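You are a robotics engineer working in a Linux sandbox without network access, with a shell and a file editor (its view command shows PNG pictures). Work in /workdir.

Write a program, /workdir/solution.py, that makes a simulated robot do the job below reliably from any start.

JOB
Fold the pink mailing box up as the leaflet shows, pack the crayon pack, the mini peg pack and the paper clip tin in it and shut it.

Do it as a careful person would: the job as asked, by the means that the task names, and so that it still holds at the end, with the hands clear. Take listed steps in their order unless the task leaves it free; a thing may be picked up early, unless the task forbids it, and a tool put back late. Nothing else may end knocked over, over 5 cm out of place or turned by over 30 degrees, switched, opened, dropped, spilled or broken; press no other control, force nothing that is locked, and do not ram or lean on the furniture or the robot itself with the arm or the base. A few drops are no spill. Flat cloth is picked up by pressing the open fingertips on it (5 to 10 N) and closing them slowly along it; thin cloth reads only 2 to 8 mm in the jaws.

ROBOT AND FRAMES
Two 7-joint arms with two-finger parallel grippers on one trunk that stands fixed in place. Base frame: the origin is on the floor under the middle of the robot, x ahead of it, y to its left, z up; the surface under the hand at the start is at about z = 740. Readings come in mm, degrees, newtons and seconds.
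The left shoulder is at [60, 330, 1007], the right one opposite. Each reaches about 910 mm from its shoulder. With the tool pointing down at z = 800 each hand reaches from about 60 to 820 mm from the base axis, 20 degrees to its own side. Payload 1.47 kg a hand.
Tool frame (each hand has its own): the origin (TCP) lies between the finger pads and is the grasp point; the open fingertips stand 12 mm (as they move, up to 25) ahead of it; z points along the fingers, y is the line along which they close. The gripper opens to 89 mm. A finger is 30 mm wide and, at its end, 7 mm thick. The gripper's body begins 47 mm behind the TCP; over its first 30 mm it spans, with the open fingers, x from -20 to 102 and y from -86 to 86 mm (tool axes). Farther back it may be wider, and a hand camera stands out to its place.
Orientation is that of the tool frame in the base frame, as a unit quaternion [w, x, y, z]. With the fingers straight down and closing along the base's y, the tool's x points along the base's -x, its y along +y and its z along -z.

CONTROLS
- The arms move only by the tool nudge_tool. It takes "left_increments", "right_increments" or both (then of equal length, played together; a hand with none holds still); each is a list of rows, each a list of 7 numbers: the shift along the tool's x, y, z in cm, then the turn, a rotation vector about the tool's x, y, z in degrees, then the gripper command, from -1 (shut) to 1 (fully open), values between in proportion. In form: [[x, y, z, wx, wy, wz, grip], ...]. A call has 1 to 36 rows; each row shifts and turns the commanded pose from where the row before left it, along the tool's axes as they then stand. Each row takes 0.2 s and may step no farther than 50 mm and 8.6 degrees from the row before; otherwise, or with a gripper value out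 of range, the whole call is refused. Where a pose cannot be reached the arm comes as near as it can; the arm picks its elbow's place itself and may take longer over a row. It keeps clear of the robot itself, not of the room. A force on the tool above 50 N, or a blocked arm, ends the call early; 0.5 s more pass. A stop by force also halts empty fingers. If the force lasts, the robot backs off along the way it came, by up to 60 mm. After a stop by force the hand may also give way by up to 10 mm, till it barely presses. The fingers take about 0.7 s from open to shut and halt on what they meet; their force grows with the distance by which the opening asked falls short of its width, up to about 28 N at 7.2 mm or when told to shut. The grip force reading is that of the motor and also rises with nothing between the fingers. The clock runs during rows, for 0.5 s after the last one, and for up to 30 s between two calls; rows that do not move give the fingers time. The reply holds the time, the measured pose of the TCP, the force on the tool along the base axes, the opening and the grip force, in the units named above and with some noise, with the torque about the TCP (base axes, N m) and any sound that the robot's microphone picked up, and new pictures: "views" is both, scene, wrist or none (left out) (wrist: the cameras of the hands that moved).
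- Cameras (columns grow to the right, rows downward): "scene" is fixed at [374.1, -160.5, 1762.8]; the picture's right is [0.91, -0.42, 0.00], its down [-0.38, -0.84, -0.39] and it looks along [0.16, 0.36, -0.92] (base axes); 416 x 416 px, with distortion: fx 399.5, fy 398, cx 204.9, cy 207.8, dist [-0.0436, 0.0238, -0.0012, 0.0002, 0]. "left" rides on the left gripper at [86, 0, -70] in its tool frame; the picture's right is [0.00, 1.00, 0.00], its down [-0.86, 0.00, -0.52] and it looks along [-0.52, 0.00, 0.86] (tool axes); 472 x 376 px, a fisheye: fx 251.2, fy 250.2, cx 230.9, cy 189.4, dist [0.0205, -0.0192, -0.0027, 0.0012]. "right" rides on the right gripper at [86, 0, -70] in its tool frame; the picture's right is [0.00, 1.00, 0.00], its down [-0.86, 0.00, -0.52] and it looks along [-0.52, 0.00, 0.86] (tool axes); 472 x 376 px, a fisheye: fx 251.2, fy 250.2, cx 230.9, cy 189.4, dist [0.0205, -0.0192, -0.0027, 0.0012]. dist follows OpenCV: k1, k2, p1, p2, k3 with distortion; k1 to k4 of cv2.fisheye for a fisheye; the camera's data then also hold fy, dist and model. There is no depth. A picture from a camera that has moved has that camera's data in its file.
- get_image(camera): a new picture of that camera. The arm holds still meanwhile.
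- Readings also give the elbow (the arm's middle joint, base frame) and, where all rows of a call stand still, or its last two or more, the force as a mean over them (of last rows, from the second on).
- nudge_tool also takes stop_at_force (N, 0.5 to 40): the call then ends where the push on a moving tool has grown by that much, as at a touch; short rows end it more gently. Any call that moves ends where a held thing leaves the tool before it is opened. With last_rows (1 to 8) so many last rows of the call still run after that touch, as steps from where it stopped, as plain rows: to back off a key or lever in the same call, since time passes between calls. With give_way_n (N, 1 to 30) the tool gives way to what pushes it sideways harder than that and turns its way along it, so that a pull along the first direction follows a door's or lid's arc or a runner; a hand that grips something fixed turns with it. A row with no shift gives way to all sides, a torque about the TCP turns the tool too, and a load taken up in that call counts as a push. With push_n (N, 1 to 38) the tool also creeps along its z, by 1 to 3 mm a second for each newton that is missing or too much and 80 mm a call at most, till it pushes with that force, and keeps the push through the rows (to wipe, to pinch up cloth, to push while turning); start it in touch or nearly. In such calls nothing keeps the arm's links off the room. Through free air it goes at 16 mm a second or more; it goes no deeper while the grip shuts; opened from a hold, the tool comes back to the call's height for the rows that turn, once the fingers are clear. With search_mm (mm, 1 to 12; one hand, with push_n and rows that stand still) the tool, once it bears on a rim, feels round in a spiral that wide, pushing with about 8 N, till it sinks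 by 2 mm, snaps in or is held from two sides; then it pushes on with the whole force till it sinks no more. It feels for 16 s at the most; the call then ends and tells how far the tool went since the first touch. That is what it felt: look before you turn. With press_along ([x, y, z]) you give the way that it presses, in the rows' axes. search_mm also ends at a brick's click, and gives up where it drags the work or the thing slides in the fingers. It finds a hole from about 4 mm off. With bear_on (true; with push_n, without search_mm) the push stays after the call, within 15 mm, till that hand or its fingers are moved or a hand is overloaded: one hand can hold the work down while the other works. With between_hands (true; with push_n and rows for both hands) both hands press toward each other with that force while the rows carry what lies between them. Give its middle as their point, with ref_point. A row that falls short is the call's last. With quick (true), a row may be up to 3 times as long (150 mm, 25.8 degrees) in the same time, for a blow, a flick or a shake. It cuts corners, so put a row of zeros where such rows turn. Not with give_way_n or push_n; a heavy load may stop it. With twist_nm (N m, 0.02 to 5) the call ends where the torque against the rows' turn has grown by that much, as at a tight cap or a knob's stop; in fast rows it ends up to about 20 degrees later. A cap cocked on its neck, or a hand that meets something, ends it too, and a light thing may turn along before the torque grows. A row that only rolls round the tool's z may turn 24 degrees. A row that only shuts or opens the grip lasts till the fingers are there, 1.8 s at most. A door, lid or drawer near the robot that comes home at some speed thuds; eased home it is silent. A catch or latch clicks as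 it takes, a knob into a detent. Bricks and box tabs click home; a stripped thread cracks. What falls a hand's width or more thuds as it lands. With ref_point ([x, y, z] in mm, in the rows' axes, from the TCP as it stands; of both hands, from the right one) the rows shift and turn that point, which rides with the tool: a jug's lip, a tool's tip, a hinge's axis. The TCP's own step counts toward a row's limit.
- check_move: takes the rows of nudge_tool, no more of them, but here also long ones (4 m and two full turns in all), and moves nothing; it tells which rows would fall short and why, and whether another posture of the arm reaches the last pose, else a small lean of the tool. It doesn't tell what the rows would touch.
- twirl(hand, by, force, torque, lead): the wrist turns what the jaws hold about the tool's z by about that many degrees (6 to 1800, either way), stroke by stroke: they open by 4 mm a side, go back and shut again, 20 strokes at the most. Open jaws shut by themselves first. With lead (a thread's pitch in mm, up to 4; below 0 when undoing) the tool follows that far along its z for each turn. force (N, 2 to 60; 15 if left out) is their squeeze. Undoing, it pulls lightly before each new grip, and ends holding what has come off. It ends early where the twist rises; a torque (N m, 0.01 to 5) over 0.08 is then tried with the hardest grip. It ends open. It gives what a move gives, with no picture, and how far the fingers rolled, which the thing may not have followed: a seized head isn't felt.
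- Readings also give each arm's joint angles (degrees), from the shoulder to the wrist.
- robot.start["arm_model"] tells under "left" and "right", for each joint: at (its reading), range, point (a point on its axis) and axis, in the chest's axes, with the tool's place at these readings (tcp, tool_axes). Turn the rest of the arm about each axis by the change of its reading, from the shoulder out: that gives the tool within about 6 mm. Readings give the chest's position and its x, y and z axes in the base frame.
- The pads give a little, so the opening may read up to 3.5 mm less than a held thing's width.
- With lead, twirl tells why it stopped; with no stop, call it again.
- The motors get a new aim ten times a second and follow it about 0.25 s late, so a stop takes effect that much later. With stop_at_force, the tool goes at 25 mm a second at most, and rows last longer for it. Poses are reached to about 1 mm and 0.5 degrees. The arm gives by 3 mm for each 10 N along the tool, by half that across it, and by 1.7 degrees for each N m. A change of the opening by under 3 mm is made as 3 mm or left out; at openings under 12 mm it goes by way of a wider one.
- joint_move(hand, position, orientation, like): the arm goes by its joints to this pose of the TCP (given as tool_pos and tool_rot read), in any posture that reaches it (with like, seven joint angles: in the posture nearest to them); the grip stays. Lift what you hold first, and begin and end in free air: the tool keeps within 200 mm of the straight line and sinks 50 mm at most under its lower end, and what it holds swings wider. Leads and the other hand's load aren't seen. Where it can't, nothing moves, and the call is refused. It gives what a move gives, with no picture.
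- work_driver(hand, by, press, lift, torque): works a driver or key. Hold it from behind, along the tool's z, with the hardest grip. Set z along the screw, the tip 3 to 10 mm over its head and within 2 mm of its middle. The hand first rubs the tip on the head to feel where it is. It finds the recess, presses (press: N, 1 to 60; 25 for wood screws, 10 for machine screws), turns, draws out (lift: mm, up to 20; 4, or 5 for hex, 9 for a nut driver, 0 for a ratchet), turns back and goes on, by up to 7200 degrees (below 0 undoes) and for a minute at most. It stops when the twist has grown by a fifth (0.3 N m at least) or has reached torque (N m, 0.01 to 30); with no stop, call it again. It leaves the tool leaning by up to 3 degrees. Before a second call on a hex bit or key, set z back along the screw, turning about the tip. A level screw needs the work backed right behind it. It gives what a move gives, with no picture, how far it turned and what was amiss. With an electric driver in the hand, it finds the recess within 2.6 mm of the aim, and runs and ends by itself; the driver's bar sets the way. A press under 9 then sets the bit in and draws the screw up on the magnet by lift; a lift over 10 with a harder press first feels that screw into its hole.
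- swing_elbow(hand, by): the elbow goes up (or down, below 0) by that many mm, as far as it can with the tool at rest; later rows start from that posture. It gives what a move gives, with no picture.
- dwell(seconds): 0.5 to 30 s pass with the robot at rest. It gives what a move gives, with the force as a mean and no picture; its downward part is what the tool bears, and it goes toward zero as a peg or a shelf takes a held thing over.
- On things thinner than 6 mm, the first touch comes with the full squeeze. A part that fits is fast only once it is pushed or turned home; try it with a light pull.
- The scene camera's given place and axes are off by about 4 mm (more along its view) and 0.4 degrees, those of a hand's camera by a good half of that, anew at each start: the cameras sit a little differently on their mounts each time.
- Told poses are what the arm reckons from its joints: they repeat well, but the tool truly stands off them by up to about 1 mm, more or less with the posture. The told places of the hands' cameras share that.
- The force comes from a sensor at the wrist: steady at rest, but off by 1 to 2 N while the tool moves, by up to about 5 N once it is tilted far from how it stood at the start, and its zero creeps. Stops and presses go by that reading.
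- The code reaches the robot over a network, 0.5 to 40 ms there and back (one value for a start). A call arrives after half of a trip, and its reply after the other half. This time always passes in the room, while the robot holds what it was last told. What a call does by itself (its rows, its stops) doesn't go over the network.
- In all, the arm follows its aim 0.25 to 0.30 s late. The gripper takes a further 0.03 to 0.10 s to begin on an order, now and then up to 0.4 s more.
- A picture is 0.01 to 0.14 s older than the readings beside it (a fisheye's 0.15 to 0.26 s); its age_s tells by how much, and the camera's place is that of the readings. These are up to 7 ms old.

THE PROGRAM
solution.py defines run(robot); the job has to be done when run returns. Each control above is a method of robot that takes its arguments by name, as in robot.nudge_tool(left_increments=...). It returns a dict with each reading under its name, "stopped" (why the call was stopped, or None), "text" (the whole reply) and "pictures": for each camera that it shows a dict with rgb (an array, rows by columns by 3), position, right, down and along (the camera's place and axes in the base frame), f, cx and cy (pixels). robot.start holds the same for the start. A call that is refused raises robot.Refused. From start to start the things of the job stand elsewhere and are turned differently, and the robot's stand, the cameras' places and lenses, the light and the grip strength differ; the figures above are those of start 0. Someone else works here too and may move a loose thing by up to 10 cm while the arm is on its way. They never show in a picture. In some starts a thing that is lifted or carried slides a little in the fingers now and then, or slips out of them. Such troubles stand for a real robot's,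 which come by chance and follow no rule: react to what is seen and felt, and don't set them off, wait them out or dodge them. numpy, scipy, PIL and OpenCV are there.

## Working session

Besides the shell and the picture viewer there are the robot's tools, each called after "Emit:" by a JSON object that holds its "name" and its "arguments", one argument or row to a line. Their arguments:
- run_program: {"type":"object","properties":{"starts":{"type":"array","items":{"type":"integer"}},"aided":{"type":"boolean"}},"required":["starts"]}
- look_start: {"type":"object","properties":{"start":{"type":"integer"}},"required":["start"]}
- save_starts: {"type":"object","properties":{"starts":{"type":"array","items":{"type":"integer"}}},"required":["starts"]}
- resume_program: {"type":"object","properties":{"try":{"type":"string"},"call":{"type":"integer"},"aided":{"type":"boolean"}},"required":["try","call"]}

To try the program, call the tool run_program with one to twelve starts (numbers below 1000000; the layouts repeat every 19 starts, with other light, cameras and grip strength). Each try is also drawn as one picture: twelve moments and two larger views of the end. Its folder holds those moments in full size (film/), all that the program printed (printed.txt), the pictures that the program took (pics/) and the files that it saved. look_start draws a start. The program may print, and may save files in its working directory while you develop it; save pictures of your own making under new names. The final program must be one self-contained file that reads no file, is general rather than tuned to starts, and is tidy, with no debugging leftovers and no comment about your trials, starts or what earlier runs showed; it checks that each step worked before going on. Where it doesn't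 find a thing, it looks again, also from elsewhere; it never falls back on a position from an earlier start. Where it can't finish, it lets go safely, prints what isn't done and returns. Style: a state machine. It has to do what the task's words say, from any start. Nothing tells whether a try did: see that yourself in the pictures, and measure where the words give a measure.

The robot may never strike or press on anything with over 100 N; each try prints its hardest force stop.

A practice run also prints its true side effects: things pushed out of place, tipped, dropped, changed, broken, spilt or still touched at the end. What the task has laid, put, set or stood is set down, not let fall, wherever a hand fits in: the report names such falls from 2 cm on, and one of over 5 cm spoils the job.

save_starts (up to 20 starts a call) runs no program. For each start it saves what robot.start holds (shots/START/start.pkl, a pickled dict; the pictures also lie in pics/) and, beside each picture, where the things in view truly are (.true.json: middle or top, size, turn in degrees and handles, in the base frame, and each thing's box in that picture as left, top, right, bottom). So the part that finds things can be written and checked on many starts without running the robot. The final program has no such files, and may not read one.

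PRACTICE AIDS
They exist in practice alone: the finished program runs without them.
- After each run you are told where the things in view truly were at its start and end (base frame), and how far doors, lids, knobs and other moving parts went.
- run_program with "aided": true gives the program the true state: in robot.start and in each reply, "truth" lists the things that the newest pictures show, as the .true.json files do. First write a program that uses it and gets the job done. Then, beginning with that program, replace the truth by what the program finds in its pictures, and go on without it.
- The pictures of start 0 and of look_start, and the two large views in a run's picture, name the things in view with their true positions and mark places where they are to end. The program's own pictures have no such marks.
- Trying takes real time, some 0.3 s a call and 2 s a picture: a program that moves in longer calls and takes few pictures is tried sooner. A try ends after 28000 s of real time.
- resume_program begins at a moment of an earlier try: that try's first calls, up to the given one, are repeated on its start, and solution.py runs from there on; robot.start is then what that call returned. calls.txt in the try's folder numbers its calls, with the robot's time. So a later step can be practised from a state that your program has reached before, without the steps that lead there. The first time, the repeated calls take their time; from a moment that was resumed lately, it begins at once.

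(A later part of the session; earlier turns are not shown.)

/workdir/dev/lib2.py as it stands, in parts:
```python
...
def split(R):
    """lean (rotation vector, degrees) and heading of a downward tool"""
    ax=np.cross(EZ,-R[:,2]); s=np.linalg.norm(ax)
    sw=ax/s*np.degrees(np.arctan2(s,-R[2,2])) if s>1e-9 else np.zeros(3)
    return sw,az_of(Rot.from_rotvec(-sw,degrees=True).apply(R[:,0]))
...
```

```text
The box is folded, packed and shut.

start 103: the program ran to its end; ended at 866 s after 400 calls; force stops 0; side effects: none; picture: runs/090_start103/film.png
truly, at the start (base frame, mm): pink mailing box middle [583.0, -61.0, 741.0], turned 114.0 degrees; crayon pack middle [815.0, -297.0, 748.0], turned 144.0 degrees; pink mailing box inside top [582.0, -61.0, 743.0], turned 114.0 degrees; mini peg pack middle [651.0, 208.0, 748.0], turned -75.0 degrees; paper clip tin middle [710.0, -253.0, 748.0], turned 119.0 degrees; pink mailing box right side middle [537.0, 43.0, 741.0], turned to -0.0 degrees (shut 90.0, open 0.0); pink mailing box right back ear middle [453.0, 4.0, 741.0], turned to 0.0 degrees (shut 90.0, open 0.0); pink mailing box left lid wing middle [457.0, -229.0, 741.0], turned to 0.0 degrees (shut 90.0, open 0.0); pink mailing box lid flap middle [342.0, -169.0, 741.0], turned to 0.0 degrees (shut 90.0, open 0.0); pink mailing box lid middle [418.0, -135.0, 741.0], turned to -0.0 degrees (shut 90.0, open 0.0); pink mailing box right front ear middle [621.0, 81.0, 741.0], turned to -0.0 degrees (shut 90.0, open 0.0); pink mailing box right lid wing middle [374.0, -44.0, 741.0], turned to 0.0 degrees (shut 90.0, open 0.0); pink mailing box left back ear middle [546.0, -202.0, 741.0], turned to 0.0 degrees (shut 90.0, open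 0.0); pink mailing box back wall middle [498.0, -99.0, 741.0], turned to -0.0 degrees (shut 90.0, open 0.0); pink mailing box left side middle [630.0, -164.0, 741.0], turned to -0.0 degrees (shut 90.0, open 0.0); pink mailing box front wall middle [668.0, -22.0, 741.0], turned to -0.0 degrees (shut 90.0, open 0.0)
truly, at the end (base frame, mm): pink mailing box middle [507.0, -57.0, 741.0], turned 1.0 degrees; pink mailing box wall top middle [508.0, -120.0, 795.0], turned to 89.7 degrees (shut 90.0, open 0.0); pink mailing box front wall middle [508.0, -124.0, 768.0], turned to 89.5 degrees (shut 90.0, open 0.0); pink mailing box inner wall middle [508.0, -116.0, 768.0], turned to 89.6 degrees (shut 90.0, open 0.0); pink mailing box lid flap middle [508.0, -112.0, 772.0], turned to 87.3 degrees (shut 90.0, open 0.0); pink mailing box right front ear middle [566.0, -119.0, 768.0], turned to 89.6 degrees (shut 90.0, open 0.0); pink mailing box left side middle [421.0, -58.0, 768.0], turned to 90.3 degrees (shut 90.0, open 0.0); pink mailing box lid middle [507.0, -50.0, 794.0], turned to 92.4 degrees (shut 90.0, open 0.0); pink mailing box right lid wing middle [588.0, -52.0, 775.0], turned to 93.6 degrees (shut 90.0, open 0.0); pink mailing box right side middle [594.0, -56.0, 768.0], turned to 89.3 degrees (shut 90.0, open 0.0); pink mailing box back wall middle [506.0, 11.0, 768.0], turned to 87.6 degrees (shut 90.0, open 0.0); pink mailing box right back ear middle [564.0, 8.0, 768.0], turned to 89.4 degrees (shut 90.0, open 0.0)
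truly, parts that move: pink mailing box right side turns from 90 (shut) to 0 (open) degrees: -0 at the start, -0 to 137.7 on the way, 89.3 at the end; pink mailing box right back ear turns from 90 (shut) to 0 (open) degrees: 0 at the start, -6.3 to 156.5 on the way, 89.4 at the end; pink mailing box left lid wing turns from 90 (shut) to 0 (open) degrees: 0 at the start, 0 to 154.5 on the way, 90 at the end; pink mailing box lid flap turns from 90 (shut) to 0 (open) degrees: 0 at the start, 0 to 110.1 on the way, 87.3 at the end; pink mailing box lid turns from 90 (shut) to 0 (open) degrees: -0 at the start, -0.3 to 92.4 on the way, 92.4 at the end; pink mailing box right front ear turns from 90 (shut) to 0 (open) degrees: -0 at the start, -6.3 to 146.2 on the way, 89.6 at the end; pink mailing box right lid wing turns from 90 (shut) to 0 (open) degrees: 0 at the start, 0 to 161.6 on the way, 93.6 at the end; pink mailing box left back ear turns from 90 (shut) to 0 (open) degrees: 0 at the start, -1.1 to 156.7 on the way, 89.5 at the end
The box is folded, packed and shut.

start 104: the program ran to its end; ended at 842 s after 392 calls; force stops 0; side effects: none; picture: runs/090_start104/film.png
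truly, at the start (base frame, mm): pink mailing box middle [535.0, 209.0, 741.0], turned 83.0 degrees; crayon pack middle [570.0, -238.0, 748.0], turned 150.0 degrees; pink mailing box inside top [534.0, 210.0, 743.0], turned 83.0 degrees; mini peg pack middle [721.0, 411.0, 748.0], turned 163.0 degrees; paper clip tin middle [684.0, -57.0, 748.0], turned -110.0 degrees; pink mailing box right back ear middle [458.0, 333.0, 741.0], turned to 0.0 degrees (shut 90.0, open 0.0); pink mailing box right side middle [549.0, 322.0, 741.0], turned to -0.0 degrees (shut 90.0, open 0.0); pink mailing box right lid wing middle [365.0, 333.0, 741.0], turned to 0.0 degrees (shut 90.0, open 0.0); pink mailing box back wall middle [443.0, 221.0, 741.0], turned to -0.0 degrees (shut 90.0, open 0.0); pink mailing box lid middle [355.0, 232.0, 741.0], turned to -0.0 degrees (shut 90.0, open 0.0); pink mailing box right front ear middle [641.0, 310.0, 741.0], turned to -0.0 degrees (shut 90.0, open 0.0); pink mailing box front wall middle [628.0, 198.0, 741.0], turned to -0.0 degrees (shut 90.0, open 0.0); pink mailing box lid flap middle [273.0, 242.0, 741.0], turned to -0.0 degrees (shut 90.0, open 0.0); pink mailing box wall top middle [658.0, 194.0, 741.0], turned to -0.0 degrees (shut 90.0, open 0.0); pink mailing box left side middle [521.0, 97.0, 741.0], turned to -0.0 degrees (shut 90.0, open 0.0); pink mailing box left back ear middle [429.0, 109.0, 741.0], turned to 0.0 degrees (shut 90.0, open 0.0)
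truly, at the end (base frame, mm): pink mailing box middle [510.0, -53.0, 741.0], turned -2.0 degrees; pink mailing box wall top middle [508.0, -117.0, 795.0], turned to 90.1 degrees (shut 90.0, open 0.0); pink mailing box front wall middle [508.0, -120.0, 768.0], turned to 89.5 degrees (shut 90.0, open 0.0); pink mailing box inner wall middle [508.0, -113.0, 768.0], turned to 89.2 degrees (shut 90.0, open 0.0); pink mailing box lid flap middle [508.0, -109.0, 771.0], turned to 86.8 degrees (shut 90.0, open 0.0); pink mailing box right front ear middle [565.0, -119.0, 768.0], turned to 89.6 degrees (shut 90.0, open 0.0); pink mailing box lid middle [510.0, -46.0, 794.0], turned to 92.9 degrees (shut 90.0, open 0.0); pink mailing box left side middle [423.0, -50.0, 768.0], turned to 89.4 degrees (shut 90.0, open 0.0); pink mailing box left lid wing middle [429.0, -46.0, 774.0], turned to 92.9 degrees (shut 90.0, open 0.0); pink mailing box right lid wing middle [592.0, -52.0, 774.0], turned to 90.8 degrees (shut 90.0, open 0.0); pink mailing box right side middle [596.0, -56.0, 768.0], turned to 90.7 degrees (shut 90.0, open 0.0); pink mailing box back wall middle [512.0, 14.0, 768.0], turned to 87.6 degrees (shut 90.0, open 0.0); pink mailing box right back ear middle [569.0, 8.0, 768.0], turned to 89.5 degrees (shut 90.0, open 0.0)
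truly, parts that move: pink mailing box right back ear turns from 90 (shut) to 0 (open) degrees: 0 at the start, -2.4 to 155.4 on the way, 89.5 at the end; pink mailing box right side turns from 90 (shut) to 0 (open) degrees: -0 at the start, -0 to 135.7 on the way, 90.7 at the end; pink mailing box right lid wing turns from 90 (shut) to 0 (open) degrees: 0 at the start, 0 to 156.5 on the way, 90.8 at the end; pink mailing box back wall turns from 90 (shut) to 0 (open) degrees: -0 at the start, -1.3 to 90.5 on the way, 87.6 at the end; pink mailing box lid turns from 90 (shut) to 0 (open) degrees: -0 at the start, -0.2 to 92.9 on the way, 92.9 at the end; pink mailing box right front ear turns from 90 (shut) to 0 (open) degrees: -0 at the start, -2.5 to 146.9 on the way, 89.6 at the end; pink mailing box front wall turns from 90 (shut) to 0 (open) degrees: -0 at the start, -0.1 to 91.1 on the way, 89.5 at the end; pink mailing box lid flap turns from 90 (shut) to 0 (open) degrees: -0 at the start, -0 to 104.1 on the way, 86.8 at the end
The box is folded, packed and shut.

start 105: the program ran to its end; ended at 828 s after 377 calls; force stops 0; side effects: none; picture: runs/090_start105/film.png
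truly, at the start (base frame, mm): pink mailing box middle [453.0, -26.0, 741.0], turned -148.0 degrees; crayon pack middle [502.0, -369.0, 748.0], turned 1.0 degrees; pink mailing box inside top [454.0, -27.0, 743.0], turned -148.0 degrees; mini peg pack middle [571.0, 352.0, 748.0], turned 95.0 degrees; paper clip tin middle [641.0, -339.0, 748.0], turned 34.0 degrees; pink mailing box left front ear middle [501.0, 112.0, 741.0], turned to -0.0 degrees (shut 90.0, open 0.0); pink mailing box inner wall middle [373.0, 104.0, 741.0], turned to -0.0 degrees (shut 90.0, open 0.0); pink mailing box wall top middle [388.0, 79.0, 741.0], turned to -0.0 degrees (shut 90.0, open 0.0); pink mailing box front wall middle [404.0, 53.0, 741.0], turned to -0.0 degrees (shut 90.0, open 0.0); pink mailing box right lid wing middle [464.0, -236.0, 741.0], turned to 0.0 degrees (shut 90.0, open 0.0); pink mailing box left side middle [549.0, 34.0, 741.0], turned to -0.0 degrees (shut 90.0, open 0.0); pink mailing box right back ear middle [406.0, -164.0, 741.0], turned to 0.0 degrees (shut 90.0, open 0.0); pink mailing box right front ear middle [308.0, -7.0, 741.0], turned to -0.0 degrees (shut 90.0, open 0.0); pink mailing box right side middle [357.0, -85.0, 741.0], turned to -0.0 degrees (shut 90.0, open 0.0); pink mailing box lid middle [549.0, -180.0, 741.0], turned to -0.0 degrees (shut 90.0, open 0.0); pink mailing box back wall middle [502.0, -105.0, 741.0], turned to -0.0 degrees (shut 90.0, open 0.0)
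truly, at the end (base frame, mm): pink mailing box middle [455.0, -55.0, 741.0], turned -1.0 degrees; pink mailing box wall top middle [455.0, -119.0, 794.0], turned to 90.7 degrees (shut 90.0, open 0.0); pink mailing box front wall middle [455.0, -122.0, 768.0], turned to 89.5 degrees (shut 90.0, open 0.0); pink mailing box lid flap middle [455.0, -110.0, 771.0], turned to 86.9 degrees (shut 90.0, open 0.0); pink mailing box right front ear middle [511.0, -119.0, 768.0], turned to 89.6 degrees (shut 90.0, open 0.0); pink mailing box lid middle [455.0, -48.0, 794.0], turned to 92.8 degrees (shut 90.0, open 0.0); pink mailing box left lid wing middle [374.0, -50.0, 774.0], turned to 92.9 degrees (shut 90.0, open 0.0); pink mailing box left side middle [368.0, -54.0, 768.0], turned to 89.4 degrees (shut 90.0, open 0.0); pink mailing box right lid wing middle [536.0, -52.0, 774.0], turned to 93.2 degrees (shut 90.0, open 0.0); pink mailing box right side middle [541.0, -56.0, 768.0], turned to 90.9 degrees (shut 90.0, open 0.0); pink mailing box back wall middle [456.0, 13.0, 768.0], turned to 87.6 degrees (shut 90.0, open 0.0); pink mailing box right back ear middle [513.0, 8.0, 768.0], turned to 89.5 degrees (shut 90.0, open 0.0)
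truly, parts that move: pink mailing box left front ear turns from 90 (shut) to 0 (open) degrees: -0 at the start, -3.9 to 149.2 on the way, 89.6 at the end; pink mailing box inner wall turns from 90 (shut) to 0 (open) degrees: -0 at the start, -0 to 139.5 on the way, 88.6 at the end; pink mailing box wall top turns from 90 (shut) to 0 (open) degrees: -0 at the start, -0.9 to 91.8 on the way, 90.7 at the end; pink mailing box front wall turns from 90 (shut) to 0 (open) degrees: -0 at the start, -0.1 to 91.4 on the way, 89.5 at the end; pink mailing box right lid wing turns from 90 (shut) to 0 (open) degrees: 0 at the start, 0 to 160.2 on the way, 93.2 at the end; pink mailing box left side turns from 90 (shut) to 0 (open) degrees: -0 at the start, -0 to 136.5 on the way, 89.4 at the end; pink mailing box right back ear turns from 90 (shut) to 0 (open) degrees: 0 at the start, -10.9 to 158.1 on the way, 89.5 at the end; pink mailing box right front ear turns from 90 (shut) to 0 (open) degrees: -0 at the start, -10.9 to 146.8 on the way, 89.6 at the end
The box is folded, packed and shut.

start 106: the program ran to its end; ended at 867 s after 400 calls; force stops 0; side effects: none; picture: runs/090_start106/film.png
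truly, at the start (base frame, mm): pink mailing box middle [465.0, -10.0, 741.0], turned 88.0 degrees; crayon pack middle [601.0, -243.0, 748.0], turned 169.0 degrees; pink mailing box inside top [463.0, -10.0, 743.0], turned 88.0 degrees; mini peg pack middle [699.0, 345.0, 748.0], turned 152.0 degrees; paper clip tin middle [719.0, -213.0, 748.0], turned 115.0 degrees; pink mailing box right side middle [469.0, 103.0, 741.0], turned to -0.0 degrees (shut 90.0, open 0.0); pink mailing box right front ear middle [561.0, 100.0, 741.0], turned to -0.0 degrees (shut 90.0, open 0.0); pink mailing box right back ear middle [377.0, 106.0, 741.0], turned to 0.0 degrees (shut 90.0, open 0.0); pink mailing box left side middle [461.0, -123.0, 741.0], turned to -0.0 degrees (shut 90.0, open 0.0); pink mailing box left back ear middle [368.0, -119.0, 741.0], turned to 0.0 degrees (shut 90.0, open 0.0); pink mailing box left front ear middle [553.0, -126.0, 741.0], turned to -0.0 degrees (shut 90.0, open 0.0); pink mailing box right lid wing middle [284.0, 98.0, 741.0], turned to 0.0 degrees (shut 90.0, open 0.0); pink mailing box front wall middle [558.0, -13.0, 741.0], turned to -0.0 degrees (shut 90.0, open 0.0); pink mailing box back wall middle [372.0, -6.0, 741.0], turned to -0.0 degrees (shut 90.0, open 0.0); pink mailing box left lid wing middle [277.0, -105.0, 741.0], turned to 0.0 degrees (shut 90.0, open 0.0); pink mailing box wall top middle [588.0, -14.0, 741.0], turned to -0.0 degrees (shut 90.0, open 0.0)
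truly, at the end (base frame, mm): pink mailing box middle [480.0, -53.0, 741.0], turned -2.0 degrees; pink mailing box wall top middle [478.0, -117.0, 795.0], turned to 89.5 degrees (shut 90.0, open 0.0); pink mailing box front wall middle [478.0, -120.0, 768.0], turned to 89.5 degrees (shut 90.0, open 0.0); pink mailing box lid flap middle [479.0, -108.0, 777.0], turned to 89.0 degrees (shut 90.0, open 0.0); pink mailing box inner wall middle [478.0, -113.0, 768.0], turned to 89.7 degrees (shut 90.0, open 0.0); pink mailing box right front ear middle [535.0, -118.0, 768.0], turned to 89.6 degrees (shut 90.0, open 0.0); pink mailing box lid middle [481.0, -46.0, 797.0], turned to 90.5 degrees (shut 90.0, open 0.0); pink mailing box left lid wing middle [399.0, -47.0, 777.0], turned to 90.8 degrees (shut 90.0, open 0.0); pink mailing box left side middle [393.0, -50.0, 768.0], turned to 89.2 degrees (shut 90.0, open 0.0); pink mailing box right lid wing middle [561.0, -52.0, 777.0], turned to 92.8 degrees (shut 90.0, open 0.0); pink mailing box right side middle [566.0, -56.0, 768.0], turned to 90.6 degrees (shut 90.0, open 0.0); pink mailing box back wall middle [482.0, 15.0, 768.0], turned to 87.5 degrees (shut 90.0, open 0.0); pink mailing box right back ear middle [539.0, 9.0, 768.0], turned to 89.5 degrees (shut 90.0, open 0.0)
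truly, parts that move: pink mailing box right side turns from 90 (shut) to 0 (open) degrees: -0 at the start, -0 to 136.1 on the way, 90.6 at the end; pink mailing box right front ear turns from 90 (shut) to 0 (open) degrees: -0 at the start, -3.2 to 146.2 on the way, 89.6 at the end; pink mailing box right back ear turns from 90 (shut) to 0 (open) degrees: 0 at the start, -3.2 to 170.3 on the way, 89.5 at the end; pink mailing box left side turns from 90 (shut) to 0 (open) degrees: -0 at the start, -0 to 136.2 on the way, 89.2 at the end; pink mailing box left back ear turns from 90 (shut) to 0 (open) degrees: 0 at the start, -3.3 to 159 on the way, 89.4 at the end; pink mailing box left front ear turns from 90 (shut) to 0 (open) degrees: -0 at the start, -3.3 to 147.2 on the way, 89.6 at the end; pink mailing box right lid wing turns from 90 (shut) to 0 (open) degrees: 0 at the start, 0 to 159.7 on the way, 92.8 at the end; pink mailing box front wall turns from 90 (shut) to 0 (open) degrees: -0 at the start, -0.1 to 91.1 on the way, 89.5 at the end
The box is folded, packed and shut.

start 107: the program ran to its end; ended at 1015 s after 458 calls; force stops 0; side effects: none; picture: runs/090_start107/film.png
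truly, at the start (base frame, mm): pink mailing box middle [487.0, 77.0, 741.0], turned 23.0 degrees; crayon pack middle [574.0, -441.0, 748.0], turned 130.0 degrees; pink mailing box inside top [486.0, 79.0, 743.0], turned 23.0 degrees; mini peg pack middle [645.0, 289.0, 748.0], turned -145.0 degrees; paper clip tin middle [749.0, -334.0, 748.0], turned -139.0 degrees; pink mailing box left back ear middle [347.0, 119.0, 741.0], turned to 0.0 degrees (shut 90.0, open 0.0); pink mailing box left side middle [382.0, 33.0, 741.0], turned to -0.0 degrees (shut 90.0, open 0.0); pink mailing box back wall middle [450.0, 163.0, 741.0], turned to -0.0 degrees (shut 90.0, open 0.0); pink mailing box left lid wing middle [322.0, 208.0, 741.0], turned to 0.0 degrees (shut 90.0, open 0.0); pink mailing box left front ear middle [418.0, -52.0, 741.0], turned to -0.0 degrees (shut 90.0, open 0.0); pink mailing box lid middle [416.0, 244.0, 741.0], turned to -0.0 degrees (shut 90.0, open 0.0); pink mailing box front wall middle [523.0, -9.0, 741.0], turned to -0.0 degrees (shut 90.0, open 0.0); pink mailing box wall top middle [534.0, -36.0, 741.0], turned to -0.0 degrees (shut 90.0, open 0.0); pink mailing box right back ear middle [555.0, 206.0, 741.0], turned to 0.0 degrees (shut 90.0, open 0.0); pink mailing box right side middle [591.0, 121.0, 741.0], turned to -0.0 degrees (shut 90.0, open 0.0); pink mailing box lid flap middle [384.0, 321.0, 741.0], turned to 0.0 degrees (shut 90.0, open 0.0)
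truly, at the end (base frame, mm): pink mailing box middle [479.0, -54.0, 741.0], turned -2.0 degrees; pink mailing box wall top middle [477.0, -118.0, 795.0], turned to 90.0 degrees (shut 90.0, open 0.0); pink mailing box front wall middle [477.0, -121.0, 768.0], turned to 89.5 degrees (shut 90.0, open 0.0); pink mailing box inner wall middle [477.0, -114.0, 768.0], turned to 89.2 degrees (shut 90.0, open 0.0); pink mailing box lid flap middle [477.0, -110.0, 771.0], turned to 86.9 degrees (shut 90.0, open 0.0); pink mailing box right front ear middle [534.0, -120.0, 768.0], turned to 89.6 degrees (shut 90.0, open 0.0); pink mailing box lid middle [479.0, -47.0, 794.0], turned to 92.9 degrees (shut 90.0, open 0.0); pink mailing box left side middle [393.0, -52.0, 768.0], turned to 90.8 degrees (shut 90.0, open 0.0); pink mailing box right lid wing middle [560.0, -53.0, 774.0], turned to 92.6 degrees (shut 90.0, open 0.0); pink mailing box right side middle [565.0, -57.0, 768.0], turned to 89.4 degrees (shut 90.0, open 0.0); pink mailing box back wall middle [481.0, 13.0, 768.0], turned to 87.6 degrees (shut 90.0, open 0.0); pink mailing box right back ear middle [538.0, 7.0, 768.0], turned to 89.5 degrees (shut 90.0, open 0.0)
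truly, parts that move: pink mailing box left back ear turns from 90 (shut) to 0 (open) degrees: 0 at the start, -5.6 to 157.7 on the way, 89.5 at the end; pink mailing box left side turns from 90 (shut) to 0 (open) degrees: -0 at the start, -0 to 137.3 on the way, 90.8 at the end; pink mailing box back wall turns from 90 (shut) to 0 (open) degrees: -0 at the start, -1.5 to 90.5 on the way, 87.6 at the end; pink mailing box left lid wing turns from 90 (shut) to 0 (open) degrees: 0 at the start, 0 to 158.4 on the way, 92.2 at the end; pink mailing box left front ear turns from 90 (shut) to 0 (open) degrees: -0 at the start, -5.6 to 147.7 on the way, 89.6 at the end; pink mailing box lid turns from 90 (shut) to 0 (open) degrees: -0 at the start, -0.4 to 92.9 on the way, 92.9 at the end; pink mailing box front wall turns from 90 (shut) to 0 (open) degrees: -0 at the start, -0.1 to 90.8 on the way, 89.5 at the end; pink mailing box wall top turns from 90 (shut) to 0 (open) degrees: -0 at the start, -0.8 to 91.6 on the way, 90 at the end
Could not pack the things: the fingers land on the crayon pack.
Could not pack the things: stopped in row 26 (right hand): the held thing left the tool; the commanded pose is now the measured one.
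The box is folded, packed and shut.

start 108: the program ran to its end; ended at 945 s after 432 calls; force stops 0; side effects: none; picture: runs/090_start108/film.png
truly, at the start (base frame, mm): pink mailing box middle [467.0, -1.0, 741.0], turned 107.0 degrees; crayon pack middle [670.0, -227.0, 748.0], turned -103.0 degrees; pink mailing box inside top [466.0, -1.0, 743.0], turned 107.0 degrees; mini peg pack middle [730.0, 276.0, 748.0], turned -81.0 degrees; paper clip tin middle [743.0, -54.0, 748.0], turned 173.0 degrees; pink mailing box left back ear middle [411.0, -136.0, 741.0], turned to 0.0 degrees (shut 90.0, open 0.0); pink mailing box left side middle [500.0, -109.0, 741.0], turned to -0.0 degrees (shut 90.0, open 0.0); pink mailing box left lid wing middle [320.0, -151.0, 741.0], turned to 0.0 degrees (shut 90.0, open 0.0); pink mailing box back wall middle [378.0, -28.0, 741.0], turned to -0.0 degrees (shut 90.0, open 0.0); pink mailing box left front ear middle [588.0, -83.0, 741.0], turned to -0.0 degrees (shut 90.0, open 0.0); pink mailing box lid middle [294.0, -53.0, 741.0], turned to -0.0 degrees (shut 90.0, open 0.0); pink mailing box right back ear middle [346.0, 81.0, 741.0], turned to 0.0 degrees (shut 90.0, open 0.0); pink mailing box right side middle [435.0, 107.0, 741.0], turned to -0.0 degrees (shut 90.0, open 0.0); pink mailing box front wall middle [557.0, 26.0, 741.0], turned to -0.0 degrees (shut 90.0, open 0.0); pink mailing box right lid wing middle [262.0, 44.0, 741.0], turned to 0.0 degrees (shut 90.0, open 0.0); pink mailing box right front ear middle [524.0, 134.0, 741.0], turned to -0.0 degrees (shut 90.0, open 0.0)
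truly, at the end (base frame, mm): pink mailing box middle [481.0, -52.0, 741.0], turned 1.0 degrees; pink mailing box wall top middle [483.0, -116.0, 795.0], turned to 89.7 degrees (shut 90.0, open 0.0); pink mailing box front wall middle [483.0, -119.0, 768.0], turned to 89.5 degrees (shut 90.0, open 0.0); pink mailing box lid flap middle [482.0, -107.0, 775.0], turned to 88.3 degrees (shut 90.0, open 0.0); pink mailing box inner wall middle [483.0, -112.0, 768.0], turned to 89.5 degrees (shut 90.0, open 0.0); pink mailing box right front ear middle [540.0, -115.0, 768.0], turned to 89.6 degrees (shut 90.0, open 0.0); pink mailing box lid middle [481.0, -45.0, 796.0], turned to 91.3 degrees (shut 90.0, open 0.0); pink mailing box left side middle [395.0, -54.0, 768.0], turned to 90.7 degrees (shut 90.0, open 0.0); pink mailing box right lid wing middle [563.0, -47.0, 776.0], turned to 90.6 degrees (shut 90.0, open 0.0); pink mailing box right side middle [568.0, -51.0, 768.0], turned to 89.2 degrees (shut 90.0, open 0.0); pink mailing box back wall middle [480.0, 16.0, 768.0], turned to 87.5 degrees (shut 90.0, open 0.0); pink mailing box right back ear middle [538.0, 12.0, 768.0], turned to 89.4 degrees (shut 90.0, open 0.0)
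truly, parts that move: pink mailing box left back ear turns from 90 (shut) to 0 (open) degrees: 0 at the start, -4.9 to 157.9 on the way, 89.5 at the end; pink mailing box left side turns from 90 (shut) to 0 (open) degrees: -0 at the start, -0 to 137 on the way, 90.7 at the end; pink mailing box left lid wing turns from 90 (shut) to 0 (open) degrees: 0 at the start, 0 to 159.5 on the way, 92.8 at the end; pink mailing box back wall turns from 90 (shut) to 0 (open) degrees: -0 at the start, -1.4 to 90.5 on the way, 87.5 at the end; pink mailing box left front ear turns from 90 (shut) to 0 (open) degrees: -0 at the start, -4.9 to 147.3 on the way, 89.6 at the end; pink mailing box lid turns from 90 (shut) to 0 (open) degrees: -0 at the start, -0.3 to 91.3 on the way, 91.3 at the end; pink mailing box right back ear turns from 90 (shut) to 0 (open) degrees: 0 at the start, -4.9 to 156.9 on the way, 89.4 at the end; pink mailing box right side turns from 90 (shut) to 0 (open) degrees: -0 at the start, -0 to 137 on the way, 89.2 at the end
Could not pack the things: stopped in row 5 (right hand): the held thing left the tool; the commanded pose is now the measured one.
The box is folded, packed and shut.

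start 109: the program ran to its end; ended at 801 s after 374 calls; force stops 0; side effects: none; picture: runs/090_start109/film.png
truly, at the start (base frame, mm): pink mailing box middle [634.0, 71.0, 741.0], turned 102.0 degrees; crayon pack middle [671.0, -168.0, 748.0], turned 38.0 degrees; pink mailing box inside top [633.0, 71.0, 743.0], turned 102.0 degrees; mini peg pack middle [587.0, 368.0, 748.0], turned 28.0 degrees; paper clip tin middle [610.0, -335.0, 748.0], turned 115.0 degrees; pink mailing box left lid wing middle [475.0, -66.0, 741.0], turned to 0.0 degrees (shut 90.0, open 0.0); pink mailing box left back ear middle [567.0, -58.0, 741.0], turned to 0.0 degrees (shut 90.0, open 0.0); pink mailing box lid flap middle [375.0, 17.0, 741.0], turned to 0.0 degrees (shut 90.0, open 0.0); pink mailing box right lid wing middle [433.0, 133.0, 741.0], turned to 0.0 degrees (shut 90.0, open 0.0); pink mailing box lid middle [457.0, 34.0, 741.0], turned to -0.0 degrees (shut 90.0, open 0.0); pink mailing box back wall middle [543.0, 52.0, 741.0], turned to -0.0 degrees (shut 90.0, open 0.0); pink mailing box right back ear middle [521.0, 163.0, 741.0], turned to 0.0 degrees (shut 90.0, open 0.0); pink mailing box left side middle [658.0, -39.0, 741.0], turned to -0.0 degrees (shut 90.0, open 0.0); pink mailing box right side middle [611.0, 182.0, 741.0], turned to -0.0 degrees (shut 90.0, open 0.0); pink mailing box left front ear middle [748.0, -20.0, 741.0], turned to -0.0 degrees (shut 90.0, open 0.0)
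truly, at the end (base frame, mm): pink mailing box middle [480.0, -56.0, 741.0], turned 0.0 degrees; pink mailing box wall top middle [479.0, -120.0, 794.0], turned to 91.5 degrees (shut 90.0, open 0.0); pink mailing box front wall middle [479.0, -123.0, 768.0], turned to 89.5 degrees (shut 90.0, open 0.0); pink mailing box lid flap middle [479.0, -111.0, 775.0], turned to 88.2 degrees (shut 90.0, open 0.0); pink mailing box inner wall middle [479.0, -116.0, 768.0], turned to 87.7 degrees (shut 90.0, open 0.0); pink mailing box right front ear middle [537.0, -120.0, 768.0], turned to 89.6 degrees (shut 90.0, open 0.0); pink mailing box lid middle [480.0, -49.0, 796.0], turned to 91.5 degrees (shut 90.0, open 0.0); pink mailing box left side middle [393.0, -56.0, 768.0], turned to 90.9 degrees (shut 90.0, open 0.0); pink mailing box right lid wing middle [562.0, -53.0, 776.0], turned to 89.5 degrees (shut 90.0, open 0.0); pink mailing box right side middle [566.0, -57.0, 768.0], turned to 89.5 degrees (shut 90.0, open 0.0); pink mailing box back wall middle [480.0, 11.0, 768.0], turned to 87.5 degrees (shut 90.0, open 0.0); pink mailing box right back ear middle [537.0, 7.0, 768.0], turned to 89.5 degrees (shut 90.0, open 0.0)
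truly, parts that move: pink mailing box left lid wing turns from 90 (shut) to 0 (open) degrees: 0 at the start, 0 to 158.5 on the way, 92.2 at the end; pink mailing box left back ear turns from 90 (shut) to 0 (open) degrees: 0 at the start, -4.3 to 156.5 on the way, 89.5 at the end; pink mailing box lid flap turns from 90 (shut) to 0 (open) degrees: 0 at the start, 0 to 110.8 on the way, 88.2 at the end; pink mailing box right lid wing turns from 90 (shut) to 0 (open) degrees: 0 at the start, 0 to 154.4 on the way, 89.5 at the end; pink mailing box lid turns from 90 (shut) to 0 (open) degrees: -0 at the start, -0.2 to 91.5 on the way, 91.5 at the end; pink mailing box back wall turns from 90 (shut) to 0 (open) degrees: -0 at the start, -1.3 to 90.5 on the way, 87.5 at the end; pink mailing box right back ear turns from 90 (shut) to 0 (open) degrees: 0 at the start, -5.7 to 155.4 on the way, 89.5 at the end; pink mailing box left side turns from 90 (shut) to 0 (open) degrees: -0 at the start, -0 to 136.7 on the way, 90.9 at the end
The box is folded, packed and shut.
```

View /workdir/runs/090_start107/film.png

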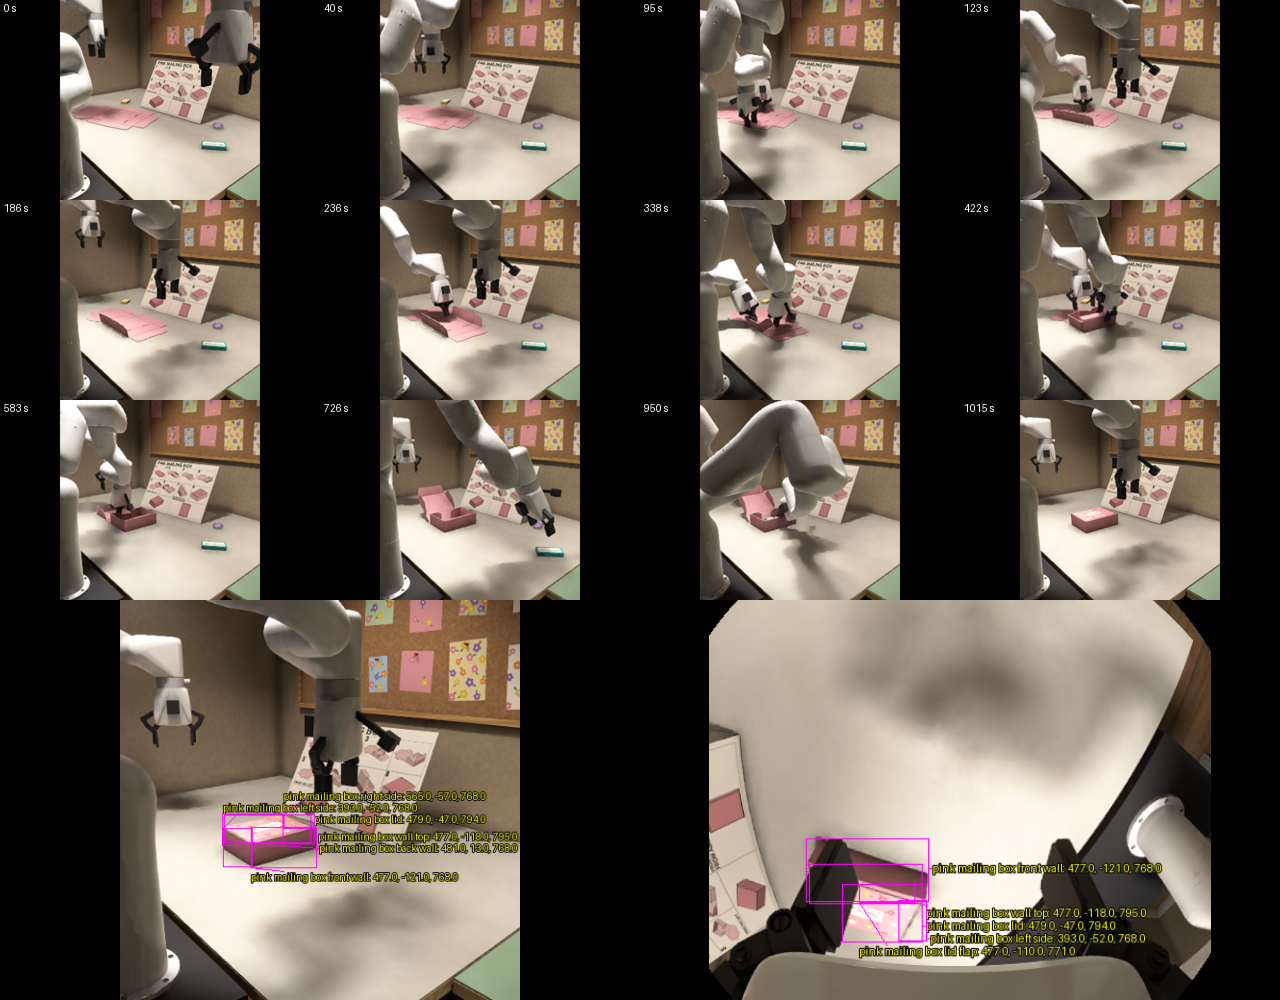

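```bash
cd /workdir && ls runs/090_start107; ls runs/090_start107/pics | grep png | tail -16; tail -5 runs/090_start107/calls.txt | cut -c1-200; cat runs/090_start107/printed.txt
```

```text
calls.txt
film
film.png
pics
printed.txt
solution.py
431_right.png
433_right.png
436_right.png
438_right.png
441_left.png
451_left.png
455_right.png
465_right.png
467_right.png
469_right.png
475_left.png
476_right.png
486_left.png
487_right.png
503_right.png
505_right.png
454 1006.9 s nudge_tool
455 1006.9 s get_image
456 1009.3 s nudge_tool
457 1012.6 s joint_move
458 1015.2 s nudge_tool
Could not pack the things: the fingers land on the crayon pack.
Could not pack the things: stopped in row 26 (right hand): the held thing left the tool; the commanded pose is now the measured one.
The box is folded, packed and shut.
```

```bash
cd /workdir && cat > dev/mont.py <<'E'
import sys,glob,cv2,numpy as np
tiles=[]
for d in sorted(glob.glob('/workdir/runs/%s*'%sys.argv[1])):
    p=sorted(glob.glob(d+'/pics/*.png'))
    pair=[]
    for f in (p[-8],p[-1]):
        im=cv2.imread(f)[100:376,86:386]
        pair.append(cv2.resize(im,(250,230),interpolation=cv2.INTER_AREA))
    t=np.vstack(pair); cv2.putText(t,d.split('start')[1],(4,18),0,0.6,(0,255,255),2); tiles.append(t)
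n=5 if len(tiles)<=10 else 6
while len(tiles)%n: tiles.append(np.zeros_like(tiles[0]))
cv2.imwrite('/workdir/v/mont_%s.png'%sys.argv[1],np.vstack([np.hstack(tiles[i:i+n]) for i in range(0,len(tiles),n)]))
E
python3 dev/mont.py 090
```

```text
(no output)
```

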